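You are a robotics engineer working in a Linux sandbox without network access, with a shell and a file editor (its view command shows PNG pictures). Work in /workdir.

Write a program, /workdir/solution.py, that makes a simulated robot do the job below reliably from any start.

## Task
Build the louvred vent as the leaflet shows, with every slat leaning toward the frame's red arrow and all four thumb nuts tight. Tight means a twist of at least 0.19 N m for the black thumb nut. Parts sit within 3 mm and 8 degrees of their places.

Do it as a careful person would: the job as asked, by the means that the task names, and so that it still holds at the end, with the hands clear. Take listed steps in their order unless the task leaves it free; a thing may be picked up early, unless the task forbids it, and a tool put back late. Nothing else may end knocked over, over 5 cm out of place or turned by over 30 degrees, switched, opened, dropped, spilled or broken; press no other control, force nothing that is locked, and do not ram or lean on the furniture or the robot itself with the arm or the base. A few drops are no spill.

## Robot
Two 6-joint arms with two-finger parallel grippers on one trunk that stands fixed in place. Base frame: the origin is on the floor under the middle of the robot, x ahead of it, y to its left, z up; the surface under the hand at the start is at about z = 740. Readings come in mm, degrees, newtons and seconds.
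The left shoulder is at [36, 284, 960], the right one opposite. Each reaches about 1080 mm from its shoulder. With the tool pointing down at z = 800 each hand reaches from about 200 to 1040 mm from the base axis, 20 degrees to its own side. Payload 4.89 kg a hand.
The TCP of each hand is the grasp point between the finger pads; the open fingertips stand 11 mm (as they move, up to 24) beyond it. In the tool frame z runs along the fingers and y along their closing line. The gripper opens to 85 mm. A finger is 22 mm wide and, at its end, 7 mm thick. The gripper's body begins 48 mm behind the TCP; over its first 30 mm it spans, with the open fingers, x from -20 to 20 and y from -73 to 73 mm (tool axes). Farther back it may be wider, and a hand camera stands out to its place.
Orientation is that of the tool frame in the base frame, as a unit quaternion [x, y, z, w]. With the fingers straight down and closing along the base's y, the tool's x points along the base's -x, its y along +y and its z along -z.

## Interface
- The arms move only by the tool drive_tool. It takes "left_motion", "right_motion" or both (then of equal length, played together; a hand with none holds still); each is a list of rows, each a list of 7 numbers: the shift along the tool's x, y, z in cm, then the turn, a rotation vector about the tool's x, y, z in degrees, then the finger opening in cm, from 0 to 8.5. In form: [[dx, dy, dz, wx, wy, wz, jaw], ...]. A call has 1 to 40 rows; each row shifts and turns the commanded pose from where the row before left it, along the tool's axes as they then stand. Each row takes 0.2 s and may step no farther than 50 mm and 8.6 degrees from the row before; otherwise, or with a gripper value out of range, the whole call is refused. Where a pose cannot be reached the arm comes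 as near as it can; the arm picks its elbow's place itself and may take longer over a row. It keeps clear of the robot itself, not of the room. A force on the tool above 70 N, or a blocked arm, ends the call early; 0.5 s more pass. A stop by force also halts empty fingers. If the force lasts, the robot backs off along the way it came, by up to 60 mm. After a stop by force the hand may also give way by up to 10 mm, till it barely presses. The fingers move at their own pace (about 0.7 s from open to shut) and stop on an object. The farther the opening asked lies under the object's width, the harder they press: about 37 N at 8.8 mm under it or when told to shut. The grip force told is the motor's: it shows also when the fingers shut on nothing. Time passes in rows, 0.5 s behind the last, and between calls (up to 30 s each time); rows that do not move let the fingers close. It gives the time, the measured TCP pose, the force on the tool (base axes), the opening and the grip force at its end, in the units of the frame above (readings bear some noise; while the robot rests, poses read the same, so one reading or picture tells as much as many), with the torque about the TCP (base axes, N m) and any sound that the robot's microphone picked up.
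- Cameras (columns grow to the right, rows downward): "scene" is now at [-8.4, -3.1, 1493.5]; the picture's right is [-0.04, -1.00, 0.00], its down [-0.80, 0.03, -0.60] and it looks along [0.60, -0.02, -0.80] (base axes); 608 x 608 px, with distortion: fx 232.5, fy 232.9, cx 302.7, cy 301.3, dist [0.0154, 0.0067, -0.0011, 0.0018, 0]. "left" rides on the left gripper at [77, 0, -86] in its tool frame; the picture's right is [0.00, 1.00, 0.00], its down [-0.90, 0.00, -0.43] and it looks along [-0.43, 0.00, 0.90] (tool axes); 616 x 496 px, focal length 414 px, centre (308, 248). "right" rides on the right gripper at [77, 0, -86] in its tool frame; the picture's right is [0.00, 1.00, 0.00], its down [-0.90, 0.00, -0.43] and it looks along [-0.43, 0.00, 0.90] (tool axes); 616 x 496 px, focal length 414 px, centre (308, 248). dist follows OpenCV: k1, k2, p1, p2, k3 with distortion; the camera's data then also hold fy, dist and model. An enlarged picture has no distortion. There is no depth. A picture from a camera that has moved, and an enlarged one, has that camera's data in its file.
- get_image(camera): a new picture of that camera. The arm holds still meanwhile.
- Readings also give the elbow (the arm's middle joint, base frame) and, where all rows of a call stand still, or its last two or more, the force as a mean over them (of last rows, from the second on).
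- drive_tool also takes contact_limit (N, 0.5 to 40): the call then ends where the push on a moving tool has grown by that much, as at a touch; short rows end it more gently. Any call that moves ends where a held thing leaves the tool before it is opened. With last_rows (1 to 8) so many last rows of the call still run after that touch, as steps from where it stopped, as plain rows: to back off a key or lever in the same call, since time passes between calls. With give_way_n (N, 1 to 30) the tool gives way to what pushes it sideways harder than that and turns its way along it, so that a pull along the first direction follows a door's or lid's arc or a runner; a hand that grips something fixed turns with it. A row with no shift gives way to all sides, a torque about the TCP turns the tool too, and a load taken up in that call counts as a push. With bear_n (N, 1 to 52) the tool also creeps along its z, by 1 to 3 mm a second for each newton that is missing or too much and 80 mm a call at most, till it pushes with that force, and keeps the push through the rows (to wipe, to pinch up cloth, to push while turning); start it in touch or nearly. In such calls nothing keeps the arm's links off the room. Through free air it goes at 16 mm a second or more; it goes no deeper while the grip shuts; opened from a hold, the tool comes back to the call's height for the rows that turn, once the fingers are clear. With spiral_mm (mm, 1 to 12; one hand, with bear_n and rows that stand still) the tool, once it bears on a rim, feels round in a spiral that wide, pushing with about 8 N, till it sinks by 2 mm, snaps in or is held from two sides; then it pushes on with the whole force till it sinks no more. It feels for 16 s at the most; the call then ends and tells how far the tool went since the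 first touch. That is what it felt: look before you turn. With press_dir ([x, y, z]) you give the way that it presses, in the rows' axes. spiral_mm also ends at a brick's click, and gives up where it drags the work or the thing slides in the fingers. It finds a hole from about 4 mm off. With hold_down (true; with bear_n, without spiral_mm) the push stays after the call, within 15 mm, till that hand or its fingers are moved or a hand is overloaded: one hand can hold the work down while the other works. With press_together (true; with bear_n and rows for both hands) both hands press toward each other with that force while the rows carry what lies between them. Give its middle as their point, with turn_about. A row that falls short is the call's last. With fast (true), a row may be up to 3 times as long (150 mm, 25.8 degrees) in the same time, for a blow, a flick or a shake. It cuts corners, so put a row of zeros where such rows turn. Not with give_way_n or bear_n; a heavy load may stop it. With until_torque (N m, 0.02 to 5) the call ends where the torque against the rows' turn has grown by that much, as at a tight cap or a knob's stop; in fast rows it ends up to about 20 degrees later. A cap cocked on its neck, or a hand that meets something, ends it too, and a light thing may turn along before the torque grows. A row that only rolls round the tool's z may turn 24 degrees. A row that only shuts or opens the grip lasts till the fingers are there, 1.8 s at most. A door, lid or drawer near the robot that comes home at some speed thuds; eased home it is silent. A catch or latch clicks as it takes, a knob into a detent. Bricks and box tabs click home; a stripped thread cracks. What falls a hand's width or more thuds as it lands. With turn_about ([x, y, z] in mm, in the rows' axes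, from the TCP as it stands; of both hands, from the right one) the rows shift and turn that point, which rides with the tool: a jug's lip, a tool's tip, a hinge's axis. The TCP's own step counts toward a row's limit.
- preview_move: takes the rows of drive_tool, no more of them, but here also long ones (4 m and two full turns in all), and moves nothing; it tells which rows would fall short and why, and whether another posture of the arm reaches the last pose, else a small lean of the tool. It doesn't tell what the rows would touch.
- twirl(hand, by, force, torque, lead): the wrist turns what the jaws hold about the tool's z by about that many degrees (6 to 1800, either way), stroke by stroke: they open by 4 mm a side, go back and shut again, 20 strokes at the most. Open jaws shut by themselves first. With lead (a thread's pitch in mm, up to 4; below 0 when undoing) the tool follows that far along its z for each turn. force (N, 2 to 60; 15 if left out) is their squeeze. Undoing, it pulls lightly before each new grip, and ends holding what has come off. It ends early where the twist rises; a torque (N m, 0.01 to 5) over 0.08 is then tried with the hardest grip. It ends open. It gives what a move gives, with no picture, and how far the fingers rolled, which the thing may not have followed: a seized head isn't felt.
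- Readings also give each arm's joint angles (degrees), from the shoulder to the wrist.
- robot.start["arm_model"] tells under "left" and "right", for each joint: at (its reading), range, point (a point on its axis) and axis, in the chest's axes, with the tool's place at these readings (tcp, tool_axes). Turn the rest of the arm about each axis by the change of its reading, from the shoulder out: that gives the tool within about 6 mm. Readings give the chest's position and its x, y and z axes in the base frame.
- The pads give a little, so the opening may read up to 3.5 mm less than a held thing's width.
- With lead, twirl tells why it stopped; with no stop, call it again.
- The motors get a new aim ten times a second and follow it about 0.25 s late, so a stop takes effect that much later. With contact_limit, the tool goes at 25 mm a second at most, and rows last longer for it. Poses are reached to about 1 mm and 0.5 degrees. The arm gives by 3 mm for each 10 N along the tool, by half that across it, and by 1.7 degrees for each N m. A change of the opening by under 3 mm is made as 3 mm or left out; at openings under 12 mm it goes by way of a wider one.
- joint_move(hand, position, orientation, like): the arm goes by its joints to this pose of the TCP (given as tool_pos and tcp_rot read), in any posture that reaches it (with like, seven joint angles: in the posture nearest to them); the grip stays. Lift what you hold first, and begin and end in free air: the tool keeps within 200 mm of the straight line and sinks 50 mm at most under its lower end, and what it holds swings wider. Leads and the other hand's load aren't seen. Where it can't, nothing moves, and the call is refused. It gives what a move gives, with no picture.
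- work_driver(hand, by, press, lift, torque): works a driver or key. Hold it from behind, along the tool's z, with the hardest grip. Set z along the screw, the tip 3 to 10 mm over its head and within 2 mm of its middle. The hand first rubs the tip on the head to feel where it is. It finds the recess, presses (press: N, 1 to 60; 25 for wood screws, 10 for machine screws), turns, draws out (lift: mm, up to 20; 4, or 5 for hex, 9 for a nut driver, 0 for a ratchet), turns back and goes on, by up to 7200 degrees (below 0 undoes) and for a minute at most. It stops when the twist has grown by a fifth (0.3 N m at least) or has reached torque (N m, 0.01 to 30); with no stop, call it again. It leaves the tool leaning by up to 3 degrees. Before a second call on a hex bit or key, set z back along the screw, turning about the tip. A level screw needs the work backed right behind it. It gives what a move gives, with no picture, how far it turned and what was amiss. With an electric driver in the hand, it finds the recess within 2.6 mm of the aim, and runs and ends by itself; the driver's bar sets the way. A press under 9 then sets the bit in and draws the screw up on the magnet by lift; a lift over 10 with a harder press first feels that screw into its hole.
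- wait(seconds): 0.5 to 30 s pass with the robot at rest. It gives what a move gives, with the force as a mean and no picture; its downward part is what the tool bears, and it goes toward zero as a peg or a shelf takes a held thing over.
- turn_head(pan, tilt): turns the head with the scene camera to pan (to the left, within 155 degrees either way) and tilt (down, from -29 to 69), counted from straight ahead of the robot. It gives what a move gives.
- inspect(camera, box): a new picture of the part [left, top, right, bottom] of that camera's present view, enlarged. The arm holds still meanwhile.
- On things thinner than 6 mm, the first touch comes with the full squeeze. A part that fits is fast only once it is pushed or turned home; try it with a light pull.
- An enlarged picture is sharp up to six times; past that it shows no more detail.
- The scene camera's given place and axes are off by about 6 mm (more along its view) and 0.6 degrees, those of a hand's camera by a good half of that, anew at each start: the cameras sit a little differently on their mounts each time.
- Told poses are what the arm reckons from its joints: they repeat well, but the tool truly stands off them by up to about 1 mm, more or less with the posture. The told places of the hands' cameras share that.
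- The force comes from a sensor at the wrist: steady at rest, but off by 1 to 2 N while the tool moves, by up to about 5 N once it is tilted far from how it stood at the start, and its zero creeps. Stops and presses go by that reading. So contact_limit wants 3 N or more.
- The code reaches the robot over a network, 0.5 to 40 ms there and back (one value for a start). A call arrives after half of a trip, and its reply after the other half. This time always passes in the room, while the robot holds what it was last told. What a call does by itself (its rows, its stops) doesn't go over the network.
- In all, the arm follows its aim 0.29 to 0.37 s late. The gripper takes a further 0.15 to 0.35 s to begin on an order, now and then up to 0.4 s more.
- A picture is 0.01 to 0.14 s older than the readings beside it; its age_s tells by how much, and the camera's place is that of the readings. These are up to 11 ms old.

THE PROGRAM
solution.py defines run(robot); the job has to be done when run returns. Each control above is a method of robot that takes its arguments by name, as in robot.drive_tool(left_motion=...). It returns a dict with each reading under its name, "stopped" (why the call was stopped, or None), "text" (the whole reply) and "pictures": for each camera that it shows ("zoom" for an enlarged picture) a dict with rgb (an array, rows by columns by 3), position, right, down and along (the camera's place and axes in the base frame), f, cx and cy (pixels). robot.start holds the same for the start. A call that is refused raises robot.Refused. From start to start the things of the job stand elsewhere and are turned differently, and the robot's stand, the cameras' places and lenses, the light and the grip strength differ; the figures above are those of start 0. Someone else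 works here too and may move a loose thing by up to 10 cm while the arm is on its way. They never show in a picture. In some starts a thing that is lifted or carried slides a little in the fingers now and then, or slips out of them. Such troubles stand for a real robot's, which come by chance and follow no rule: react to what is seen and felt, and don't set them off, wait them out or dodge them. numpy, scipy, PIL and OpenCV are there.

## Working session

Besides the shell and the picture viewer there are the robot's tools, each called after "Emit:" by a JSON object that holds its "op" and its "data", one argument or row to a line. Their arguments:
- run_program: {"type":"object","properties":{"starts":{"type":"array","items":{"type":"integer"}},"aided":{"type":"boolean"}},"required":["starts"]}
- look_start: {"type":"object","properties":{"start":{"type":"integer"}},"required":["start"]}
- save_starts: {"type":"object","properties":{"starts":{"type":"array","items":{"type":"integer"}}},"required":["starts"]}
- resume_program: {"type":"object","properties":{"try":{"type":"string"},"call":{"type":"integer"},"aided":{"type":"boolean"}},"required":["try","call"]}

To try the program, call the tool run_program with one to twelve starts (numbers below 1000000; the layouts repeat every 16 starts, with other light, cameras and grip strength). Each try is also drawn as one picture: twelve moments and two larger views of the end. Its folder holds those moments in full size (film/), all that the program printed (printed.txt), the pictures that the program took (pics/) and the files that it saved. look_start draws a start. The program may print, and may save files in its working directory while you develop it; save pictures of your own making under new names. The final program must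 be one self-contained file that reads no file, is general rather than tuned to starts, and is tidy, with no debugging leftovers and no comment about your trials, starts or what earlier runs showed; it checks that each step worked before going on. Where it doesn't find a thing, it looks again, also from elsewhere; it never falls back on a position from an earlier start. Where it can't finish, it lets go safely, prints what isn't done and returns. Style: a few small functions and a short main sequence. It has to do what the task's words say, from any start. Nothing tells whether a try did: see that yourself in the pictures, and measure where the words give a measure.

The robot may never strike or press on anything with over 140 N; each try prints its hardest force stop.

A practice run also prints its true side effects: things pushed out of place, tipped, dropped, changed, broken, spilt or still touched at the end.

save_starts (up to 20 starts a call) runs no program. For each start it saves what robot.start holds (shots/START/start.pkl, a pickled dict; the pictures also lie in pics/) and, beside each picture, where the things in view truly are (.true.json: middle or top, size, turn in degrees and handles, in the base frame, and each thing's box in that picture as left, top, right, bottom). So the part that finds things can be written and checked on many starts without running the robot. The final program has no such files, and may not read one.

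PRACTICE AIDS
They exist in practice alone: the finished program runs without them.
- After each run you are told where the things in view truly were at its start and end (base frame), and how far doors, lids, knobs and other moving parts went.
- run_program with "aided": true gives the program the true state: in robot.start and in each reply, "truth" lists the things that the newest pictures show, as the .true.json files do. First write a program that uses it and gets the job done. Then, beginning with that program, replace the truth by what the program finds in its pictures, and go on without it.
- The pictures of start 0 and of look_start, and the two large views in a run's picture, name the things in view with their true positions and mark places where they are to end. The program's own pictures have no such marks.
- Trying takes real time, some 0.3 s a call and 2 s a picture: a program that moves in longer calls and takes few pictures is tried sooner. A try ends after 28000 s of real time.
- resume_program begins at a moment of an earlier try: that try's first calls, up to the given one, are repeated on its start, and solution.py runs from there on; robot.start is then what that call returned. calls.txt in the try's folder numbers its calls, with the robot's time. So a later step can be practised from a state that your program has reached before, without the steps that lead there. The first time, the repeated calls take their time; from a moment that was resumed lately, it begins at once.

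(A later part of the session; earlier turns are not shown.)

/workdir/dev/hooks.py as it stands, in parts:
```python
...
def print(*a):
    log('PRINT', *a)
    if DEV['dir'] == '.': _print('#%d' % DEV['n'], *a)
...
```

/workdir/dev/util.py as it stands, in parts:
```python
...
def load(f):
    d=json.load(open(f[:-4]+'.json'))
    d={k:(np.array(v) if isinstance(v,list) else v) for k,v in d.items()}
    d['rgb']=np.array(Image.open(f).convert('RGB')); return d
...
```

```bash
cd /workdir && cat src/50_plan.py
```

```text
# ---------------------------------------------------------------- choosing grips

class Handling(NamedTuple):
    point: tuple        # where the part is pinched
    depth: float        # how far the fingertips reach past that point
    width: float        # how wide the part is there
    play: float         # how much wider the fingers open to let it go
    entry: float        # how far above its seat it meets the studs or the slots
    press: float        # the push that seats it, in N
    lay: tuple          # turns about its y at which it can be let go on the table, the better ones first


HANDLING = {COMB: Handling((0, 0, 0), 4, 22, 6, 61, 9, (0, 48, -48, 132, -132)),
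            SLAT: Handling((6.15, 0, 14), 5, 2, 10, 14, 9, (20, 50, 80, 135)),
            SLEEVE: Handling((0, 0, 15), 10, 14, 7, 59, 6, (90, -90, 0)),
            GUARD: Handling((0, 0, 12), 6, 18, 10, 13, 9, (0,)),
            NUT: Handling((0, 0, 3), 7, 26, 8, 5, 4, (0, 44, -44, 90, -90))}
PITCHES = (0, 15, -15, 30, -30, 45, -45, 54, -54)


class Grip(NamedTuple):
    tool: np.ndarray    # the tool's pose when the fingers shut
    hold: np.ndarray    # the part's pose in the tool after that
    width: float
    jaw: float
    cost: float
    by_ear: bool = False


def pinch(point, across, width, depth, pitch=0):
    """The tool pose that shuts on a point along a line, coming from as far above as it can, or pitched from there."""
    side = unit(np.cross(across, (0, 0, -1)))
    tool = shift(*point)
    tool[:3, :3] = np.transpose([side, across, np.cross(side, across)])
    return tool @ turn(y=pitch) @ shift(z=depth - finger_tip(width))


def raised(tool, jaw, floor):
    """A tool pose, lifted as far as it takes to keep the fingertips above a height."""
    return shift(z=max(0, floor - pads_shape(jaw).bottom(tool))) @ tool


def ear_grips(pose):
    """A slat that lies flat stands up, on its foot or on its head, between fingers that shut on one of its ears."""
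    for y, side, pitch, jaw in product((-60, 60, -64, 64, -68, 68), SIDES, (0, 12, 24, 36), (20, 16)):
        ear = level(pose @ shift(-6.15, y, -15))
        tool = pinch(ear[:3, 3], side * ear[:3, 0], 2, 6, -pitch * side * np.sign(y))
        tool = raised(tool, jaw, max(TABLE + .5, ear[2, 3] - 4))
        foot = apply(tool, (0, 0, finger_tip(2)))
        stood = shift(*foot - ear[:3, 3]) @ ear @ turn(y=180 * (pose[2, 2] < 0)) @ shift(6.15, -apply(inv(ear), foot)[1] - y, 14)
        hold = inv(tool) @ stood
        yield Grip(tool, hold, 2, jaw, 2 + (abs(y) - 60) / 4 + (20 - jaw) / 2 + pitch / 3 + 4 * (hold[0, 3] < 0), True)


def chords(shape, pose):
    """Where a part can be pinched: a like pose of it, a point on that, the axis to shut along and the width."""
    use = HANDLING[shape]
    if shape.period:
        for y in range(-70, 71, 14) if shape is COMB else range(-30, 31, 15):
            yield pose, np.add(use.point, (0, y, 0)), 0, use.width
            if shape is COMB:
                yield pose, (0, y, 0), 2, 20
        return
    pose = pose @ turn(z=np.degrees(np.arctan2(pose[2, 1], pose[2, 0])) * (abs(pose[2, 2]) < .98))
    for spin, flip in product(range(0, 180, 15), (0, 180) if shape is SLEEVE else (0,)):
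        yield pose @ turn(z=spin) @ turn(y=flip), use.point, 1, use.width
    if shape is SLEEVE:
        yield pose, (0, 0, 0), 2, 46


def grips(part):
    """The ways to take a part as it lies."""
    shape, pose = part
    if shape is SLAT and pose[2, 2] < .85:
        yield from ear_grips(pose)
    if shape is SLAT and pose[2, 2] > .99:                      # in a slot it comes free when it is plumb
        pose = pose @ shift(-6, 0, -14) @ turn(y=np.degrees(pose[2, 0])) @ shift(6, 0, 14)
    floor = max(TABLE, shape.bottom(pose)) + .7
    for (like, point, axis, width), side, pitch, room in product(chords(shape, pose), SIDES, PITCHES, (11, 7)):
        if abs(like[2, axis]) < .7:
            jaw = max(12, width + room)
            tool = pinch(apply(like, point), side * like[:3, axis], width, HANDLING[shape].depth, pitch)
            lifted = raised(tool, jaw, floor)
            hold, lift = inv(lifted) @ like, (lifted - tool)[2, 3]
            aside = abs(hold[0, 3] + 42 * (shape is COMB))      # a comb's end should be under the camera
            if pads_shape(width).bottom(lifted) < apply(like, point)[2] - 3:
                yield Grip(lifted, hold, width, jaw,
                           aside / 20 + abs(pitch) / 15 + pitch ** 2 / 400 + (11 - room) / 4 + 10 * abs(like[2, axis]) + lift / 4)


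def tool_for(shape, pose, hold):
    """Where the tool is when the part that it holds is at a pose, or as low as combs or table let the fingers go."""
    in_comb = shape is SLAT and pose[2, 3] > TABLE + 25
    return raised(pose @ inv(hold), HANDLING[shape].width + HANDLING[shape].play, TABLE + (22 if in_comb else 1))


def likenesses(shape, pose):
    """The poses that come to the same as the given one."""
    return [pose @ turn(z=spin) for spin in range(0, 360, shape.period or 15)]


def trouble(arm, tool, jaw, points):
    """How awkward a tool pose is: infinite where it is out of reach or in the way of something."""
    if not all(arm.reaches(shift(z=lift) @ tool, 4) for lift in (0, 85)):
        return np.inf
    room = clearance(arm, tool, jaw, points)
    return np.inf if room < -2.5 else max(0, 3 - room) ** 2 + max(0, 10 - room) / 10


def best_goal(arm, shape, hold, goals, points):
    """The cost of the cheapest goal that an arm can bring a held part to, and that goal, or None."""
    chosen, use = (np.inf, None), HANDLING[shape]
    for cost, goal in sorted(goals, key=first):
        lean = 1 + goal[2, :3] @ hold[2, :3]
        cost += 40 * lean
        if cost + .5 < chosen[0] and lean < .5:
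            cost += trouble(arm, tool_for(shape, goal, hold), use.width + use.play, points) / 10
            chosen = min(chosen, (cost, goal), key=first)
    return chosen


def plan(bench, parts, goals, arms):
    """The cheapest way to bring one of the parts to one of the goals: part, arm and grip, or None."""
    options, chosen = [], (np.inf, None)
    for part in parts:
        others = bench.obstacles(part)
        for grip in grips(part):
            failed = sum(1 + 3 * (tool[:3, 0] @ grip.tool[:3, 0] > .9) for tool in bench.tried
                         if norm((tool - grip.tool)[:3, 3]) < 12)
            options += [(grip.cost + failed + max(0, norm(grip.tool[:3, 3] - arm.base) - 750) / 80, part, arm, grip, others)
                        for arm in arms]
    for cost, part, arm, grip, others in sorted(options, key=first):
        if cost + .7 > chosen[0]:
            break
        cost += trouble(arm, grip.tool, grip.jaw, others)
        if cost + .3 < chosen[0] and clearance(arm, grip.tool, grip.jaw, apply(part.pose, part.shape.points)) > 0:
            cost += best_goal(arm, part.shape, grip.hold, [goal for goal in goals if cost + goal[0] < chosen[0]], others)[0]
            chosen = min(chosen, (cost, (part, arm, grip)), key=first)
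    log('plan', chosen[0], chosen[1] and (chosen[1][0], chosen[1][1].side, chosen[1][2].hold[:3, 3], chosen[1][2].tool[:3, 2], chosen[1][2][2:]))  # dev
    return chosen[1]


def free_spots(bench, shape):
    """Poses on bare table at which a part can be let go, the cheaper the better both hands get at them."""
    view, rests = bench.overview, [shape.resting(tilt) for tilt in HANDLING[shape].lay]

    def footprint(pose, points):
        return np.int32(view.pixels(apply(inv(view.camera), apply(pose, points) * (1, 1, 0) + (0, 0, TABLE))))

    bare, spots = np.uint8(colour_masks(view)['table']), []
    for kind, pose in bench.besides():
        cv2.fillConvexPoly(bare, cv2.convexHull(footprint(pose, kind.corners)), 0)
    room = cv2.distanceTransform(bare, cv2.DIST_L2, 3)
    for x, y, yaw in product(range(450, 900, 40), range(-440, 441, 40), range(0, 360, 45)):
        spot = shift(x, y) @ turn(z=yaw)
        if (space := room[tuple(footprint(spot @ rests[0], shape.points[::11]).T[::-1])].min()) > 15:
            spots.append((40 + np.hypot(x - 550, 2 * y) / 100 + max(0, 55 - space) / 5, spot))
    return [(cost + 2 * rank, spot @ rest) for cost, spot in sorted(spots, key=first)[:100] for rank, rest in enumerate(rests)]
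```

```bash
cd /workdir && cat src/60_skills.py
```

```text
# ---------------------------------------------------------------- handling

def reach_down(arm, tool, jaw):
    """Brings the fingers round what they are to grip, feeling for anything in their way."""
    near = tool @ shift(z=-22)
    arm.grip(jaw)
    if not arm.move(near, step=5, contact_limit=8):
        arm.settle(near)
        arm.move(arm.pose @ shift(z=(inv(arm.pose) @ tool)[2, 3]), step=2.5, contact_limit=6)
    log('at grip', (inv(tool) @ arm.pose)[:3, 3], arm.force)  # dev
    if norm((tool - arm.pose)[:3, 3]) > 4:
        arm.move(tool @ shift(z=-75), step=10)
        raise Setback('the fingers met something on their way down')


def last_look(bench, arm, part, views):
    """Checks from just above a part that it still lies there."""
    views, others = [*views, arm.view()], bench.besides(part)
    pose = fit(views, *part, (2, 2, 3, 2, 5 if part.shape is SLAT else 2, 2), others)[0]
    pose, match = fit(views[-1:], part.shape, pose, (.5, .5, .05, .05, .05, .2), others, reaches=(3, 2))
    log('last look', Thing(part.shape, pose), match)  # dev
    show('last', views[-1], [(part.shape, pose)])  # dev
    if match < .3:
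        raise Setback(f'the {part.shape.name} is not where it was')
    part.pose = pose


def pick(bench, arm, part, grip, views):
    arm.jaw = max(50, grip.jaw)
    bench.tried.append(grip.tool)
    travel(bench, arm, grip.tool @ shift(z=-75))
    last_look(bench, arm, part, views)
    grip = min(grips(part), default=grip, key=lambda other: norm((other.tool - grip.tool) * (30, 30, 30, 1))
               + norm(other.hold[:3, 2] - grip.hold[:3, 2]) + abs(other.jaw - grip.jaw))
    reach_down(arm, grip.tool, grip.jaw)
    if grip.by_ear:
        arm.grip(0, rows=10, bear_n=3, press_dir=arm.downward)
        arm.hold = grip.hold if arm.width < 6 else inv(arm.pose) @ part.pose
    else:
        arm.hold = shift(*(inv(arm.pose) @ grip.tool)[:3, 3] * (1, 0, 1)) @ grip.hold
        arm.grip(0)
    log('gripped', arm.width, arm.force)  # dev
    if not max(1, grip.width - 4) < arm.width < (14 if grip.by_ear else grip.width + 3):
        let_go(arm)
        raise Setback(f'the fingers have no hold of the {part.shape.name}')
    arm.load = part
    arm.move(shift(z=14) @ arm.pose, step=3)
    log('lifted', arm.width, arm.force, arm.torque)  # dev


def check_hold(arm):
    """Measures whether the part has slid or swung in the fingers; gives the picture."""
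    part, view, fits = arm.load, arm.view(), []
    if arm.width < 1:
        raise Setback(f'the {part.shape.name} has slipped out')
    tool = view.blockers[0][1]
    pivot = tool @ shift(z=finger_tip(arm.width) - 6)
    for drop, swing, across in *product((0, 4, -4), (0, -6, 6), [0]), (4, 6, 1), (4, -6, 1):
        start = pivot @ shift(z=drop) @ turn(y=swing) @ inv(pivot) @ tool @ arm.hold
        spread = .15 + 4 * across, .5, .03 + abs(drop), 1, .03 + abs(swing), .5
        pose, match = fit([view], part.shape, start, spread, pivot=pivot, reaches=(16, 8, 4, 2, 2))
        fits.append((match - .02 * bool(drop) - .05 * bool(swing) - .03 * across, pose))
    log('hold', offset(pivot, tool @ arm.hold, best(fits)), '%.2f' % fits[0][0], max(fits, key=first)[0], true_offset(pivot, part.shape, best(fits)))  # dev
    show('hold', view, [(part.shape, best(fits))])  # dev
    if max(map(first, fits)) < .3:
        raise Setback(f'the {part.shape.name} sits awry in the fingers')
    part.pose = best(fits)
    arm.hold = inv(tool) @ part.pose
    return view


def line_up(bench, arm, seat, height):
    """Brings the held part over its seat, checking on both the part and the frame from there."""
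    for _ in range(4):
        view = check_hold(arm)
        if arm.load.shape is not GUARD:
            check_frame(bench, [view])
        goal = shift(z=height) @ bench.frame.pose @ seat @ inv(arm.hold)
        if norm((goal - arm.pose)[:2, 3]) < 4:
            return
        arm.move(goal)


def lower(arm, start, end, press):
    """Lowers a held part from a pose till it bears on something, slowest at the start and near the end height."""
    stop = arm.move(start, step=4, contact_limit=6)
    if not stop:
        arm.settle(start)
    for height, step in (start[2, 3] - 10, 1.2), (end + 5, 4), (end - 8, 1):
        if not stop and height < arm.pose[2, 3] - 2:
            stop = arm.move(shift(z=height - arm.pose[2, 3]) @ arm.pose, step=step, contact_limit=3.5 + step / 2)
    if stop:
        arm.grip(0, rows=5, bear_n=press, press_dir=arm.downward)
    log('lowered, short by', arm.pose[2, 3] - end, arm.force, arm.torque)  # dev


def insert(bench, arm, seat):
    """Puts the held part onto its studs or into its slots."""
    shape, use = arm.load.shape, HANDLING[arm.load.shape]
    travel(bench, arm, shift(z=use.entry + 22) @ bench.frame.pose @ seat @ inv(arm.hold))
    for nudge in (0, 0), (0, 0), (1.5, 0), (-1.5, 0), (0, 1.5), (0, -1.5):
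        line_up(bench, arm, seat, use.entry + 22)
        over, place = arm.pose, bench.frame.pose @ shift(*nudge) @ seat
        end = tool_for(shape, place, arm.hold)[2, 3]
        lower(arm, shift(z=use.entry + 5) @ place @ inv(arm.hold), end, use.press)
        if 8 < arm.pose[2, 3] - end < use.entry - 5:            # on its stud, but caught on the stud's shoulder
            arm.grip(0, rows=5, bear_n=use.press, spiral_mm=1.5, press_dir=arm.downward)
            log('spiral', arm.pose[2, 3] - end, arm.force)  # dev
        short = arm.pose[2, 3] - end
        if short < -7:
            raise Setback(f'nothing bears the {shape.name} at its place')
        if short < min(8, use.entry - 2):
            return
        arm.move(shift(z=over[2, 3] - arm.pose[2, 3]) @ arm.pose, step=5)
    raise Setback(f'the {shape.name} does not go in')


def let_go(arm, play=10):
    arm.grip(float(np.clip(arm.width + play, 12, 85)))
    arm.load = None
    arm.move(arm.pose @ shift(z=-30), step=8)


def sits_well(bench, views, part, seat):
    place = bench.frame.pose @ seat
    spread = (2, 2, 3, 3, 5, 2) if part.shape is SLAT else (1, 1, 3, .5, .5, .5)
    part.pose, match = fit(views, part.shape, place, spread, bench.besides(part))
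    error = inv(place) @ part.pose
    log('seat', error[:3, 3], turn_of(error), match, Thing(*part))  # dev
    return match > .4 and norm(error[:3, 3]) < 2.5 and norm(turn_of(error)) < 6.5


def check_seat(bench, arm, part, seat):
    """Counts a part as built in only if it shows in its place."""
    part.pose, part.seat = bench.frame.pose @ seat, seat
    views = close_views(bench, arm, part)
    check_frame(bench, views)
    show('seat', views, [part, bench.frame])  # dev
    if not sits_well(bench, views, part, seat):
        part.seat = None
        raise Setback(f'the {part.shape.name} does not sit in its place')


def review(bench):
    """Checks that all parts built in so far are still in their places."""
    arm = bench.nearer_arm(bench.frame.pose[:3, 3])
    views = close_views(bench, arm, bench.frame, turn_of(bench.frame.pose)[2] + 90)
    check_frame(bench, views)
    show('review', views, bench.built(*COUNTS))  # dev
    for part in bench.built(SLAT, SLEEVE):
        if not sits_well(bench, views, part, part.seat):
            check_seat(bench, arm, part, part.seat)


def set_down(bench, arm):
    """Puts the held part on the bare table."""
    part, shape = arm.load, arm.load.shape
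    goal = best_goal(arm, shape, arm.hold, free_spots(bench, shape), bench.obstacles())[1]
    if goal is None:
        raise Setback(f'there is no room to set the {shape.name} down')
    tool = tool_for(shape, goal, arm.hold)
    log('set down', Thing(shape, goal), tool[:3, 2])  # dev
    travel(bench, arm, shift(z=40) @ tool)
    lower(arm, shift(z=15) @ tool, tool[2, 3], 2)
    arm.move(shift(z=1 + 6 * abs(tool[2, 1])) @ arm.pose, step=3)       # room for the lower finger to open
    let_go(arm, 18 if shape is SLAT else 10)
    part.pose, part.inspected = goal, False


def release_here(bench, arm):
    """Lowers the held part onto whatever is under it."""
    lower(arm, arm.pose, arm.pose[2, 3] + TABLE - lowest(arm, arm.pose), 2)
    let_go(arm)


def choose(bench, shape, goals):
    """The loose part to take next, the arm to look at it with and the yaw to look from.

    One that lies on the frame comes first, since it is in the way.
    """
    parts = [part for part in bench.loose(shape) if (abs(inv(bench.frame.pose) @ part.pose)[:2, 3] < (150, 110)).all()]
    parts = parts if shape.period and parts else bench.loose(shape)
    if way := plan(bench, parts, goals, bench.arms):
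        part, arm, grip = way
        return part, arm, lean_and_yaw(grip.tool)[1] - 80 * np.sign(arm.posture(grip.tool)[1])
    part = min(parts, key=lambda part: part.inspected)
    return part, bench.nearer_arm(part.pose[:3, 3]), None


def build_in(bench, shape, seat):
    """Takes a loose part to its seat or, if no hand can, to a better spot on the table."""
    if not bench.loose(shape):
        scan(bench, shape)
    seats = [(0, pose) for pose in likenesses(shape, bench.frame.pose @ seat)]
    goals = seats + free_spots(bench, shape)
    part, arm, yaw = choose(bench, shape, goals)
    views = inspect_part(bench, arm, part, yaw)
    if not (way := plan(bench, [part], goals, sorted(bench.arms, key=lambda other: other is not arm))):
        raise Setback(f'no hand can get at a {shape.name}')
    _, arm, grip = way
    pick(bench, arm, part, grip, views)
    if (goal := best_goal(arm, shape, arm.hold, seats, bench.obstacles())[1]) is None or arm.width > HANDLING[shape].width + 3:
        set_down(bench, arm)
        raise Setback(f'a {shape.name} had to be set down on its way')
    seat = inv(bench.frame.pose) @ goal
    insert(bench, arm, seat)
    let_go(arm, HANDLING[shape].play)
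    check_seat(bench, arm, part, seat)


def upright_grip(bench, shape, pose, ignored):
    """The arm and the tool pose to take hold of a part from straight above, or None."""
    points, use = bench.obstacles(ignored), HANDLING[shape]
    tools = [pinch(apply(like, use.point), level(like)[:3, 0], use.width, use.depth) for like in likenesses(shape, pose)]
    cost, way = min([(trouble(arm, tool, use.width + 11, points) + norm((tool - arm.pose)[:3, 3]) / 300
                      + abs(arm.posture(tool)[1]) / 200, (arm, tool)) for arm, tool in product(bench.arms, tools)],
                    key=first)
    return way if cost < np.inf else None


def draw_nearer(bench, nut):
    """Slides the vent by the guard's handle, no farther than it takes to bring a nut within reach."""
    guard, points = bench.built(GUARD)[0], bench.obstacles(bench.frame, *bench.built(*COUNTS))
    way = upright_grip(bench, *guard, guard)
    for length, heading in product(range(10, 150, 5), np.radians([180, 160, 200, 140, 220])):
        enough, pull = (shift(far * np.cos(heading), far * np.sin(heading)) for far in (length - 7, length))
        room = gap([TRAY], apply(inv(pull @ bench.frame.pose), points))
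        if way and room > 4 and upright_grip(bench, NUT, enough @ nut.pose, nut):
            arm, tool = way
            log('pull', pull[:2, 3], room)  # dev
            travel(bench, arm, shift(z=60) @ tool)
            reach_down(arm, tool, 32)
            arm.grip(0)
            start = arm.pose
            arm.move(pull @ start, step=2, contact_limit=25)
            log('pulled', arm.force, arm.torque)  # dev
            bench.move_frame(shift(*(arm.pose - start)[:2, 3]) @ bench.frame.pose)
            let_go(arm)
            check_frame(bench, close_views(bench, arm, guard))
            return
    raise Setback('a nut is out of reach and the vent cannot be drawn nearer')


def resists(arm, twist):
    """Turns the nut between the fingers on; tells whether it took the twist almost without turning."""
    reply = arm.read(arm.robot.twirl(hand=arm.side, by=1800, force=15, torque=twist, lead=1))
    log('twirl', arm.pose[:3, 3], reply['fingers rolled'], reply['stopped'], arm.width)  # dev
    return 'rose to the torque' in (reply['stopped'] or '') and reply['fingers rolled'] < 15


def tighten(bench, nut):
    """Runs a nut down its stud till the wrist feels the full twist."""
    if not upright_grip(bench, *nut, nut):
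        draw_nearer(bench, nut)
    if not (way := upright_grip(bench, *nut, nut)):
        raise Setback('a nut is out of reach')
    arm, tool = way
    views = close_views(bench, arm, nut, lean_and_yaw(tool)[1])
    pose, match = fit(views, *nut, (3, 3, 3, .05, .05, .05), bench.besides(nut), reaches=(12, 6, 3, 2))
    log('nut', Thing(NUT, pose), match)  # dev
    if match < .35:
        nut.seat = None
        raise Setback('a nut is not where it was')
    tool = shift(*(pose - nut.pose)[:2, 3]) @ tool
    arm.jaw = 50
    travel(bench, arm, shift(z=40) @ tool)
    reach_down(arm, tool, 36)
    tight = any(resists(arm, twist) for twist in [TWIST] * 5 + [.8 * TWIST] * 2)
    let_go(arm, 4)
    check_seat(bench, arm, nut, shift(*nut.seat[:2, 3], 60))
    if not tight:
        raise Setback('a nut does not get tight')
    nut.tight = True


# ---------------------------------------------------------------- the job

TWIST = .3
STEPS = ([(COMB, shift(0, 58 * side, 12) @ turn(z=90)) for side in SIDES]
         + [(SLAT, shift(x + 6.15, 0, 28)) for x in SLOTS]
         + [(SLEEVE, shift(x, y, 27)) for x, y in STUDS]
         + [(GUARD, shift(z=50) @ turn(z=90))]
         + [(NUT, shift(x, y, 66)) for x, y in STUDS])


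def empty_seats(bench):
    return [(shape, seat) for shape, seat in STEPS
            if not any(norm((part.seat - seat)[:2, 3]) < 5 for part in bench.built(shape))]


def recover(bench):
    """Empties the hands and finds out anew where everything is."""
    for arm in bench.arms:
        if arm.load:
            arm.grip(0)
        if (part := arm.load) and arm.width < 1:
            spot = (arm.pose @ arm.hold)[:2, 3]
            bench.things.remove(part)
            let_go(arm)
            look_for(bench, part.shape, *spot)
    if bench.scene_error is None:
        prepare(bench)
    survey(bench)
    for arm in bench.arms:
        if arm.load:
            set_down(bench, arm)
            survey(bench)


def build(bench):
    recover(bench)
    for shape, seat in empty_seats(bench):
        log('=====', shape.name, seat[:3, 3])  # dev
        if shape in (SLEEVE, GUARD) and not bench.built(shape):
            review(bench)
        if shape in (SLAT, SLEEVE, NUT) and not bench.built(shape):
            survey(bench)
        build_in(bench, shape, seat)
    for nut in bench.built(NUT):
        if not nut.tight:
            tighten(bench, nut)


def undone(bench):
    return ([f'{shape.name} to put in place' for shape, _ in empty_seats(bench)]
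            + ['nut to tighten'] * (COUNTS[NUT] - sum(nut.tight for nut in bench.built(NUT))))


def leave(bench):
    """Puts down whatever the hands still hold and takes them clear of the work."""
    for arm in bench.arms:
        for action in set_down, release_here, park:
            if arm.load or action is park:
                with suppress(Setback, bench.robot.Refused):
                    action(bench, arm)


def run(robot):
    bench, stalls = Bench(robot), []
    while undone(bench) and stalls.count(len(undone(bench))) < 8:
        try:
            build(bench)
        except (Setback, robot.Refused) as setback:
            print('Looking again:', setback)
            stalls.append(len(undone(bench)))
    leave(bench)
    for what, count in Counter(undone(bench)).items():
        print(f'Not done: {count} x {what}.')
    if not undone(bench):
        print('The vent is built and its nuts are tight.')
```

```bash
cd /workdir && cat dev/x2.py dev/hooks.py dev/lg.sh dev/ed.py; ls runs; grep -n -E '^ *12(0[0-9]|1[0-3])' runs/017_start19/calls.txt | cut -c1-400
```

```text
# ---- dev: forced drops on the starts in STRESS, torque measurement on the others
import os, re
STRESS = (19, 22, 23, 26, 27, 28, 29, 31, 16, 18, 21, 24)
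START = int((re.findall(r'start(\d+)', os.getcwd()) or [0])[-1])
_rng = np.random.default_rng(START + 1000); _dropped = set()
_pick = pick
def pick(bench, arm, part, grip, views):
    _pick(bench, arm, part, grip, views)
    step = len(empty_seats(bench))
    if START in STRESS and step not in _dropped:
        _dropped.add(step)
        if part.shape is not SLAT or _rng.random() < .5:
            up = _rng.uniform(5, 75)
            arm.move(shift(z=up) @ arm.pose, step=24)
            if up > 60: arm.move(shift(*unit(bench.frame.pose[:2, 3] - arm.pose[:2, 3]) * _rng.uniform(0, 70)) @ arm.pose @ turn(z=_rng.uniform(-15, 15)))
            log('FORCED DROP', part.shape.name, up)
            arm.grip(float(arm.width + 14)); arm.grip(0)
            raise Setback('forced drop')
def _twist_test(bench):
    for nut in bench.built(NUT)[:2]:
        arm, tool = upright_grip(bench, *nut, nut)
        arm.jaw = 50; travel(bench, arm, shift(z=40) @ tool); reach_down(arm, tool, 36); arm.grip(0); arm.grip(0, rows=3)
        y0, t0, out = lean_and_yaw(arm.pose)[1], arm.torque[2], []
        for _ in range(10):
            arm.drive([turn(z=.5), np.eye(4), np.eye(4)]); out.append('%.1f:%.2f' % (wrapped(y0 - lean_and_yaw(arm.pose)[1]), arm.torque[2] - t0))
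            if abs(arm.torque[2] - t0) > .3: break
        log('TWIST', ' '.join(out)); let_go(arm, 14)
_build = build
def build(bench):
    global tighten
    if START in STRESS: tighten = lambda bench, nut: setattr(nut, 'tight', True)
    _build(bench)
    if START not in STRESS: _twist_test(bench)


# ---------------------------------------------------------------- dev hooks
import os, pickle, time, traceback
np.set_printoptions(precision=2, suppress=True, linewidth=200)
DEV = dict(n=0, t=0, truth=[], pics=0, calls=[], dir='.', quiet=False, states={}, bench=None)
def _truth_pose(t):
    n = t['name'].split()[-1]
    P = shift(*t['centre']) @ turn(z=t['yaw']) @ turn(y=t['tilt'])
    if n in ('frame', 'guard'): P[2, 3] = t['foot_top_z'][0]
    return P @ turn(z=90) if n in ('comb', 'guard') else P
def _fmt(a):
    if isinstance(a, Thing):
        P = a.pose; r = inv(level(P)) @ P
        s = '%s %s yaw %.1f tilt %.1f pitch %.1f' % (a.shape.name, P[:3, 3].round(1), turn_of(level(P))[2], np.degrees(np.arctan2(r[0, 2], r[2, 2])), np.degrees(np.arcsin(np.clip(r[2, 1], -1, 1))))
        if hasattr(a, 'match'): s += ' m%.2f' % a.match
        c = [(norm(_truth_pose(t)[:3, 3] - P[:3, 3]), i) for i, t in enumerate(DEV['truth']) if t['name'].endswith(a.shape.name)]
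        if c and min(c)[0] < 30:
            t = DEV['truth'][min(c)[1]]; s += ' (true %s y%d t%d)' % ((_truth_pose(t) - P)[:3, 3].round(1), t['yaw'], t['tilt'])
        return s
    if isinstance(a, str): return a.split('hand): ')[-1]
    if isinstance(a, (float, np.floating)): return '%.2f' % a
    if isinstance(a, (list, tuple)): return '[' + ' '.join(map(_fmt, a)) + ']'
    return str(a)
def offset(pivot, a, b):
    d = inv(pivot) @ b @ inv(a) @ pivot
    return ' '.join('%.1f' % x for x in [*d[:3, 3], *turn_of(d)])
def true_offset(pivot, shape, pose):
    c = [t for t in DEV['truth'] if t['name'].endswith(shape.name) and norm(t['centre'] - pose[:3, 3]) < 30]
    if not c: return ''
    t = min(c, key=lambda t: norm(t['centre'] - pose[:3, 3])); centre = apply(pose, (0, 0, 11 * (shape is GUARD)))
    return 'TRUE %s tilt %d height %d' % (((t['centre'] - centre) @ pivot[:3, :3]).round(1), t['tilt'], t['foot_top_z'][1] - t['foot_top_z'][0])
def log(*a):
    line = '#%d %ds c%d ' % (DEV['n'], DEV['t'], time.process_time()) + ' '.join(map(_fmt, a))
    if DEV['dir'] == '.':
        with open('log.txt', 'a') as f: f.write(line + '\n')
    elif not DEV['quiet']: _print(line)
_print = print
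def print(*a):
    log('PRINT', *a)
    if DEV['dir'] == '.': _print('#%d' % DEV['n'], *a)
def show(tag, views, items):
    if DEV['quiet']: return
    ims = []
    for view in views if isinstance(views, list) else [views]:
        im = view.rgb.clip(0, 255).astype('u1')
        for shape, pose in items:
            for tint, pts, out in outline(view, shape, pose):
                px = view.pixels(apply(inv(view.camera) @ pose, pts)).round().astype(int); im[px[:, 1], px[:, 0]] = 255, 0, 255
        ims.append(im)
    cv2.imwrite('%s/v%04d_%s.jpg' % (DEV['dir'], DEV['n'], tag), np.hstack(ims)[..., ::-1], [cv2.IMWRITE_JPEG_QUALITY, 92, cv2.IMWRITE_JPEG_SAMPLING_FACTOR, cv2.IMWRITE_JPEG_SAMPLING_FACTOR_444])
def _strip(reply):
    reply = dict(reply)
    reply['pictures'] = {k: {a: b for a, b in p.items() if a != 'rgb'} for k, p in reply.get('pictures', {}).items()}
    return reply
_init = Bench.__init__
def _init2(self, robot):
    _init(self, robot); DEV['bench'] = self
Bench.__init__ = _init2
def _state():
    b = DEV['bench']
    if b is None: return None
    return dict(things=[(t.shape.name, {k: v for k, v in vars(t).items() if k != 'shape'}) for t in b.things], error=b.scene_error,
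                arms=[dict(mount=a.mount, jaw=a.jaw, hold=a.hold, load=b.things.index(a.load) if a.load in b.things else None, pose=a.pose, width=a.width) for a in b.arms])
def _restore(b, st):
    kinds = {s.name: s for s in COUNTS}; b.things = []
    for name, d in st['things']:
        t = Thing(kinds[name], d['pose']); vars(t).update(d); b.things.append(t)
    b.scene_error = st['error']
    for a, d in zip(b.arms, st['arms']):
        a.mount, a.jaw, a.hold, a.load = d['mount'], d['jaw'], d['hold'], None if d['load'] is None else b.things[d['load']]
class Recorder:
    def __init__(s, robot):
        s.robot, s.start, s.Refused = robot, robot.start, robot.Refused
        DEV['calls'].append(('start', {}, _strip(robot.start))); DEV['truth'] = robot.start.get('truth', [])
    def __getattr__(s, name):
        def call(**k):
            DEV['states'][DEV['n']] = _state()
            DEV['n'] += 1
            try: reply = getattr(s.robot, name)(**k)
            except s.Refused as e:
                DEV['calls'].append((name, k, str(e))); log('REFUSED', name, str(e)[:200]); raise
            DEV['calls'].append((name, k, _strip(reply))); DEV['t'] = reply.get('time_s', DEV['t'])
            if name == 'get_image': DEV['truth'] = reply.get('truth', [])
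            return reply
        return call
_run = run
def run(robot):
    try: _run(Recorder(robot))
    except Exception: log(traceback.format_exc()); _print(traceback.format_exc())
    finally: log('end'); DEV['states'][DEV['n']] = _state(); pickle.dump(DEV['calls'], open('calls.pkl', 'wb')); pickle.dump(DEV['states'], open('states.pkl', 'wb'))
#!/bin/bash
# lg.sh run a b [regex-to-drop]
awk -v a=$2 -v b=$3 '{n=substr($1,2)+0; if ($1 !~ /^#/ || (n>=a && n<=b)) print}' /workdir/runs/$1/log.txt | grep -Ev " (${4:-found}) " | cut -d' ' -f1,4- | cut -c1-${W:-170}
def sub(f,a,b):
    import glob
    f=glob.glob(f'/workdir/src/{f}*')[0] if not '/' in str(f) else f
    s=open(f).read(); assert s.count(a)==1,(f,a,s.count(a)); open(f,'w').write(s.replace(a,b))
def func(f,name,text):
    """replace a top-level function"""
    import glob,re
    f=glob.glob(f'/workdir/src/{f}*')[0]; s=open(f).read()
    m=re.search(r'^def '+name+r'\(.*?(?=\n\n\n|\n*\Z)',s,re.S|re.M); assert m,name
    open(f,'w').write(s[:m.start()]+text.strip('\n')+s[m.end():] if text.strip() else s[:m.start()-3]+s[m.end():])
002_start0
003_start0
004_start0
005_start0
005_start16
005_start32
006_start0
007_start0
008_start0
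009_start2
010_start13
010_start29
010_start45
011_start13
011_start29
012_start16
012_start18
012_start19
012_start21
012_start22
012_start23
012_start24
012_start26
012_start27
012_start28
012_start29
012_start31
013_start1
013_start4
014_start1
014_start4
015_start1
015_start4
016_start0
016_start10
016_start11
016_start12
016_start2
016_start5
016_start7
016_start8
017_start11
017_start19
017_start5
018_start1
018_start4
019_start1
020_start1
1200:1200 2031.8 s get_image
1201:1201 2033.3 s drive_tool
1202:1202 2034.4 s drive_tool
1203:1203 2040.5 s drive_tool
1204:1204 2041.4 s drive_tool
1205:1205 2042.5 s drive_tool
1206:1206 2042.5 s get_image
1207:1207 2042.6 s inspect
1208:1208 2042.6 s inspect
1209:1209 2042.6 s inspect
1210:1210 2042.7 s inspect
1211:1211 2042.7 s inspect
1212:1212 2042.7 s inspect
1213:1213 2042.7 s inspect
```

```bash
cd /workdir && python - <<'E'
import pickle, numpy as np
c=pickle.load(open('runs/017_start19/calls.pkl','rb'))
for n in range(1201,1206):
    name,k,r=c[n]
    print(n,name,{a:(len(b) if isinstance(b,list) else b) for a,b in k.items()})
    print(r['text'][:900] if isinstance(r,dict) else r)
    print('stopped=',r['stopped'])
    print()
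E
cat src/00_geometry.py src/10_shapes.py
```

```text
1201 drive_tool {'left_motion': 1}
time_s: 2033.3
left_tool_pos: [566.6, -391.4, 856.9]
left_tcp_rot: [-0.113, 0.988, -0.049, 0.092]
left_force: [-0.1, 1.5, -0.7]
left_mean force: [-0.07, 1.55, -0.65]
left_wrist_torque: [-0.24, -0.03, -0.06]
left_grip_width: 37.0
left_grasp_force: 0.1
left_joint angles: [51.5, 80.9, 0.0, 2.0, 93.3, 95.9, 64.0]
left_elbow: [316.1, 87.0, 1026.8]
right_tool_pos: [481.1, -579.4, 1060.6]
right_tcp_rot: [0.001, 1.0, -0.002, -0.002]
right_force: [-0.3, -0.2, -0.6]
right_mean force: [-0.31, -0.22, -0.76]
right_wrist_torque: [-0.01, -0.03, 0.02]
right_grip_width: 85.1
right_grasp_force: 0.0
right_joint angles: [-37.9, -7.2, 0.0, 108.8, 101.5, 90.3, -37.8]
right_elbow: [22.0, -381.9, 1382.0]
left joints allow a turn about the tool's z of: [230.0, -110.0]
chest position: [0.1, -0.1, 960.2]
chest axes: [[1.0, 0.0, 0.0], [0.0, 1.0, 0.0], [0.0, 0.0, 1.0]]
head pan, tilt: [-0.1, 48.0]
stopped= None

1202 drive_tool {'left_motion': 15, 'contact_limit': 8}
time_s: 2034.4
left_tool_pos: [567.4, -390.2, 851.9]
left_tcp_rot: [-0.064, 0.993, -0.045, 0.087]
left_force: [0.8, 0.3, -0.6]
left_wrist_torque: [-0.08, 0.11, -0.04]
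left_grip_width: 37.0
left_grasp_force: 0.1
left_joint angles: [51.2, 81.6, 0.0, 1.1, 92.7, 95.1, 58.1]
left_elbow: [318.0, 88.1, 1022.0]
left hand out of reach, approached as far as the arm can: row 2 (row 2: joint 3 at its end (1 is at the shoulder); short by 5.0 mm and 6.0 degrees)
right_tool_pos: [481.1, -579.4, 1060.6]
right_tcp_rot: [0.001, 1.0, -0.002, -0.002]
right_force: [-0.2, -0.2, -0.7]
right_wrist_torque: [0.0, -0.02, 0.02]
right_grip_width: 85.1
right_grasp_force: 0.2
right_joint angles: [-37.9, -7.2, 0.0, 108.8, 101.5, 90.3, -37.8]
right_elbow: [22.0, -381.9, 1382.0]
left joints allow a turn about the tool's z of: [230.0, -110.0]
chest position: [0.1, -0.1, 960.2]
chest axes: [[1.0, 0.0, 0.0], [0.0, 1.0, 0.0]
stopped= None

1203 drive_tool {'left_motion': 36, 'contact_limit': 6}
time_s: 2040.5
left_tool_pos: [576.5, -392.4, 790.3]
left_tcp_rot: [-0.063, 0.993, -0.046, 0.087]
left_force: [0.0, 2.1, 0.4]
left_wrist_torque: [-0.3, 0.01, -0.07]
left_grip_width: 37.0
left_grasp_force: 0.0
left_joint angles: [50.8, 85.9, 0.0, 1.2, 97.3, 95.1, 57.7]
left_elbow: [321.8, 86.9, 990.1]
left hand out of reach, approached as far as the arm can: row 27 (row 27: joint 3 at its end (1 is at the shoulder); short by 4.0 mm and 0.0 degrees)
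right_tool_pos: [481.1, -579.4, 1060.6]
right_tcp_rot: [0.001, 1.0, -0.002, -0.002]
right_force: [-0.2, -0.2, -0.8]
right_wrist_torque: [0.0, -0.02, 0.01]
right_grip_width: 85.1
right_grasp_force: 0.0
right_joint angles: [-37.9, -7.2, 0.0, 108.8, 101.5, 90.3, -37.8]
right_elbow: [22.0, -381.9, 1382.0]
left joints allow a turn about the tool's z of: [230.0, -110.0]
chest position: [0.1, -0.1, 960.2]
chest axes: [[1.0, 0.0, 0.0], [0.0, 1.0, 0.0],
stopped= None

1204 drive_tool {'left_motion': 12}
time_s: 2041.4
left_tool_pos: [576.6, -392.3, 792.5]
left_tcp_rot: [-0.035, 0.995, -0.044, 0.086]
left_force: [0.4, 0.1, 0.3]
left_wrist_torque: [-0.02, 0.06, -0.03]
left_grip_width: 37.0
left_grasp_force: 0.1
left_joint angles: [50.8, 85.8, 0.0, 1.1, 97.0, 94.8, 54.4]
left_elbow: [322.9, 87.1, 991.0]
left hand out of reach, approached as far as the arm can: row 1 (row 1: joint 3 at its end (1 is at the shoulder); short by 3.0 mm and 4.0 degrees)
right_tool_pos: [481.1, -579.4, 1060.6]
right_tcp_rot: [0.001, 1.0, -0.002, -0.002]
right_force: [-0.5, -0.5, -0.6]
right_wrist_torque: [0.03, -0.07, 0.01]
right_grip_width: 85.1
right_grasp_force: 0.1
right_joint angles: [-37.9, -7.2, 0.0, 108.8, 101.5, 90.3, -37.8]
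right_elbow: [22.0, -381.9, 1382.0]
left joints allow a turn about the tool's z of: [220.0, -120.0]
chest position: [0.1, -0.1, 960.2]
chest axes: [[1.0, 0.0, 0.0], [0.0, 1.0, 0.0],
stopped= None

1205 drive_tool {'left_motion': 26}
time_s: 2042.5
left_tool_pos: [575.4, -390.3, 835.2]
left_tcp_rot: [-0.035, 0.994, -0.047, 0.089]
left_force: [0.6, 1.3, -0.1]
left_wrist_torque: [-0.21, 0.09, -0.08]
left_grip_width: 37.0
left_grasp_force: 0.0
left_joint angles: [50.7, 82.8, 0.0, 1.2, 94.4, 94.8, 54.4]
left_elbow: [321.2, 89.1, 1013.0]
left hand out of reach, approached as far as the arm can: row 2 (row 2: joint 3 at its end (1 is at the shoulder); short by 22.0 mm and 0.0 degrees)
right_tool_pos: [481.1, -579.4, 1060.6]
right_tcp_rot: [0.001, 1.0, -0.002, -0.002]
right_force: [-0.7, -0.5, -0.6]
right_wrist_torque: [0.03, -0.09, 0.01]
right_grip_width: 85.1
right_grasp_force: 0.1
right_joint angles: [-37.9, -7.2, 0.0, 108.8, 101.5, 90.3, -37.8]
right_elbow: [22.0, -381.9, 1382.0]
left joints allow a turn about the tool's z of: [220.0, -120.0]
chest position: [0.1, -0.1, 960.2]
chest axes: [[1.0, 0.0, 0.0], [0.0, 1.0, 0.
stopped= None

"""Builds the louvred vent: combs, slats, sleeves, guard and thumb nuts, in the leaflet's order.

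Lengths are in mm, angles in degrees, poses are 4 x 4 matrices in the base frame.
"""
from collections import Counter
from contextlib import suppress
from functools import cache, cached_property
from itertools import product
from typing import NamedTuple

import cv2
import numpy as np
from numpy.linalg import inv, norm
from scipy.fft import irfft2, next_fast_len, rfft2
from scipy.spatial import ConvexHull
from scipy.spatial.transform import Rotation

cv2.setNumThreads(1)

TABLE = 740
SIDES = (-1, 1)


# ---------------------------------------------------------------- geometry

def shift(x=0, y=0, z=0):
    pose = np.eye(4)
    pose[:3, 3] = x, y, z
    return pose


def turn(x=0, y=0, z=0):
    pose = np.eye(4)
    pose[:3, :3] = cv2.Rodrigues(np.radians([x, y, z]))[0]
    return pose


def turn_of(pose):
    return Rotation.from_matrix(pose[:3, :3]).as_rotvec(degrees=True)


def apply(pose, points):
    return np.asarray(points) @ pose[:3, :3].T + pose[:3, 3]


def motion(step):
    return shift(*step[:3]) @ turn(*step[3:])


def level(pose):
    """Upright axes at a pose's origin, with y along the heading of the pose's y."""
    return shift(*pose[:3, 3]) @ turn(z=np.degrees(np.arctan2(-pose[0, 1], pose[1, 1])))


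def on_table(pose):
    return shift(z=TABLE - pose[2, 3]) @ level(pose)


def wrapped(angle):
    return (angle + 180) % 360 - 180


def unit(vectors):
    return vectors / (norm(vectors, axis=-1, keepdims=True) + 1e-9)


class Solid:
    """A convex body: its corners, the planes that bound it and points along its edges."""

    def __init__(self, corners):
        self.corners = np.array(corners, float)
        hull = ConvexHull(self.corners)
        self.planes, self.triangles = np.unique(hull.equations.round(4), axis=0), self.corners[hull.simplices]

    def points(self):
        return np.vstack([np.linspace(a, b, int(norm(b - a) / 3) + 2)
                          for triangle in self.triangles for a, b in zip(triangle, np.roll(triangle, 1, 0))])


def box(xs, ys, zs):
    return Solid(list(product(xs, ys, zs)))


def prism(outline, zs):
    return Solid([(x, y, z) for x, y in outline for z in zs])


def rod(radius, zs, x=0, y=0, facets=20):
    angles = np.arange(facets) * 2 * np.pi / facets
    return prism(zip(x + radius * np.cos(angles), y + radius * np.sin(angles)), zs)


def hull(*solids):
    return Solid(np.vstack([solid.corners for solid in solids]))


def pierced(solids, eye, points, reach):
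    """Which rays from the eye meet a solid within reach times the way to their point."""
    planes = np.vstack([solid.planes for solid in solids]).astype('f4')
    firsts = np.cumsum([0] + [len(solid.planes) for solid in solids[:-1]])
    slope = planes[:, :3] @ (points - eye).T.astype('f4') + np.float32(1e-9)
    way = -(planes[:, :3] @ eye + planes[:, 3]).astype('f4')[:, None] / slope
    enter = np.maximum.reduceat(np.where(slope < 0, way, 0), firsts)
    leave = np.minimum.reduceat(np.where(slope > 0, way, reach), firsts)
    return (np.maximum(enter, 0) < np.minimum(leave, reach)).any(0)


def gap(solids, points):
    """The least distance from the solids to the points; below zero where they overlap."""
    return min((points @ solid.planes[:, :3].T + solid.planes[:, 3]).max(1).min(initial=99) for solid in solids)


def first(entry):
    return entry[0]


def best(scored):
    return max(scored, key=first)[1]


# ---------------------------------------------------------------- shapes

# Mixes of red, green and blue in which a colour stands out. Metal may stand out either way.
TINTS = {'teal': (-1, .5, .5), 'dark': (-.5, -.4, -.1), 'black': (-1.1, -.3, .75), 'pale': (-1, 0, 1.3), 'red': (1, -1, 0),
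         'grey': (-1.2, 0, 1.2), 'bright': (0, .3, .7), 'metal': (-1.3, 0, 1.8)}
STUDS = [(104 * i, 58 * j) for i, j in ((-1, -1), (1, 1), (1, -1), (-1, 1))]
SLOTS = (np.arange(8) - 3.5) * 21


class Shape:
    """A rigid kind of thing. Its body and each mark on it is a tint with convex solids.

    rests lists how it usually lies, as a turn about its y and a height; tumbles lists the turns that it may have
    on top of other things. It looks alike every period degrees.
    """

    def __init__(self, name, body, *marks, rests=((0, 0),), tumbles=(0,), period=180):
        self.name, self.solids, self.period = name, body[1], period
        self.layers = [layer for layer in (body, *marks) if layer[0]]
        self.holes, self.pins = ([solid for tint, solids in marks if tint == kind for solid in solids]
                                 for kind in ('dark', 'metal'))
        self.rests = [shift(z=TABLE + height) @ turn(y=tilt) for tilt, height in rests]
        self.corners = np.vstack([solid.corners for solid in self.solids])
        self.radius = norm(self.corners, axis=1).max()
        self.odd_rests = [shift(z=lift) @ self.resting(tilt) for lift in (4, 24, 44) for tilt in tumbles]

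    def resting(self, tilt):
        return shift(z=TABLE - self.bottom(turn(y=tilt))) @ turn(y=tilt)

    def bottom(self, pose):
        return apply(pose, self.corners)[:, 2].min()

    @cached_property
    def points(self):
        points = np.vstack([solid.points() for solid in self.solids + self.pins])
        return points[np.unique((points / 1.5).round(), axis=0, return_index=True)[1]]


def frame_shape():
    """The tray's sides are in the shade, so they are cut away under its white top faces."""
    profile, tray = [(0, 7), (2, 7), (6, 2), (8, 2)], []
    for s in SIDES:
        tray += [box((-124, 124), (45 * s, 76 * s), (1.9, 2)), box((90 * s, 124 * s), (-76, 76), (1.9, 2)),
                 Solid([(i * (130 - inset), s * (82 - inset), z) for i in SIDES for inset, z in profile]),
                 Solid([(s * (130 - inset), i * (82 - inset), z) for i in SIDES for inset, z in profile])]
    arrow = prism([(124, 0), (98, 22), (98, -22)], (2, 2.3))
    studs = [hull(rod(3, (2, 58), x, y, 10), rod(1.9, (58, 63), x, y, 10)) for x, y in STUDS]
    return Shape('frame', ('bright', tray), ('red', [arrow]), ('metal', studs), period=360)


def comb_shape():
    body = [box((-11, 11), (-116, 116), (-10, -8))]
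    for wall in (-11, -9), (9, 11):
        body.append(box(wall, (-116, 116), (-10, -4)))
        for a, b in zip([-116, *(SLOTS + 1.2)], [*(SLOTS - 1.2), 116]):
            top = [(a + 1.7 * (a > -116), 10), (b - 1.7 * (b < 116), 10)]
            body.append(Solid([(x, y, z) for y, z in [*product((a, b), (-5, 8)), *top] for x in wall]))
    return Shape('comb', ('black', body), rests=[(0, 10), (90, 11), (180, 10)], tumbles=range(0, 181, 45))


def slat_shape():
    blade = Solid([(6.15 * s + .65 * t, y, 7.4 * s - .55 * t) for s, t, y in product(SIDES, SIDES, (-43.8, 43.8))])
    foot, tab = box((-7, -5.3), (-71.6, 71.6), (-19.8, -7.4)), box((5.3, 7), (-43.8, 43.8), (7.4, 19.8))
    return Shape('slat', ('teal', [foot, blade, tab]), period=360,
                 rests=[(66.4, 3.4), (3, 29), (-113.6, 3.4), (30, 15)], tumbles=range(-180, 180, 30))


def guard_shape():
    plate = prism([(x * i, y * j) for x, y in ((64, 118), (69.7, 115.7), (72, 110))
                   for i, j in product(SIDES, SIDES)], (0, 2))
    holes = [rod(4, (2, 2.1), y, x) for x, y in STUDS]
    return Shape('guard', ('grey', [plate, box((-9, 9), (-45, 45), (2, 22))]), ('metal', holes))


def rack_shape():
    rails, tops = ([box((50 * s, 66 * s), (-125, 125), (low, 21)) for s in SIDES] for low in (0, 20.9))
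    screws = [rod(3.5, (6, 6.1), 30 * i, 119 * j) for i, j in product(SIDES, SIDES)]
    return Shape('rack', (None, [box((-68, 68), (-125, 125), (0, 6)), *rails]), ('bright', tops),
                 ('pale', [box((-50, 50), (-125, 125), (6, 6.1))]), ('dark', screws))


def plate_shape():
    screws = [rod(3.5, (6, 6.1), 42 * i, 102 * j) for i, j in product(SIDES, SIDES)]
    pins = [rod(2.5, (6, 18), 28, y, 10) for y in (-82.5, -27.5, 27.5, 82.5)]
    return Shape('pin plate', ('bright', [box((-50, 50), (-110, 110), (5.9, 6))]), ('dark', screws), ('metal', pins),
                 period=360)


def finger_tip(width):
    """How far the fingertips stand beyond the TCP at an opening."""
    return np.sqrt(57.5 ** 2 - (width / 2 - 5.7) ** 2) - 33.2


@cache
def pads_shape(width):
    rounded = [(6 + 5 * np.cos(a), 5 * np.sin(a) - 4.5) for a in np.radians(range(0, 91, 30))]
    return Shape('pads', ('dark', [
        Solid([(i * x, s * (width / 2 + y), finger_tip(width) + z)
               for x, z in [(11, -37), *rounded] for i in SIDES for y in (0, 6.7)]) for s in SIDES]))


@cache
def hand_shape(width):
    tip, inner, body = finger_tip(width), width / 2, []
    for s in SIDES:
        body.append(Solid([(x, s * (inner + y), tip - z) for x in (-7.5, 7.5)
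                           for y, z in ((6, 6), (11.5, 6), (14, 14), (14, 38), (6, 38))]))
        body.append(Solid([(i * x, s * y, z) for i in SIDES for x, y, z in
                           ((14, inner + 2, tip - 40), (14, inner + 14, tip - 38), (14, inner + 34, tip - 48),
                            (20, 73, -60), (20, 60, -80), (20, inner / 2, -80))]))
    return Shape('hand', ('dark', body))


WRIST = [box((-20, 20), (-45, 45), (-80, -48)), box((-56, 42), (-45, 45), (-170, -78)),
         box((40, 96), (-28, 28), (-130, -70)), rod(65, (-310, -170), facets=8)]
TRAY = box((-130, 130), (-82, 82), (0, 7))
FRAME, COMB, SLAT, GUARD = frame_shape(), comb_shape(), slat_shape(), guard_shape()
SLEEVE = Shape('sleeve', ('metal', [rod(7, (-23, 23))]), ('metal', [rod(7, (23 * s, 23.1 * s)) for s in SIDES]),
               *2 * [('dark', [rod(3.5, (23 * s, 23.1 * s)) for s in SIDES])],      # its surest mark counts twice
               rests=[(0, 23), (90, 7)], tumbles=(0, 30, 60, 90), period=0)
NUT = Shape('nut', ('black', [hull(rod(12.7, (-2, 7)), rod(11.7, (7, 8))), rod(7, (-8, -2))]),
            ('dark', [rod(3.25, (8 * s, 8.1 * s)) for s in SIDES]),
            rests=[(0, 8), (44, 10.6), (180, 8), (90, 13)], tumbles=(0, 44, 180, 90, 135), period=0)
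RACK, PLATE = rack_shape(), plate_shape()
LEAFLET = Shape('leaflet', ('pale', [box((0, 4), (-210, 210), (z, z + 20)) for z in range(0, 320, 20)]),
                rests=[(30, 4)], period=360)
```

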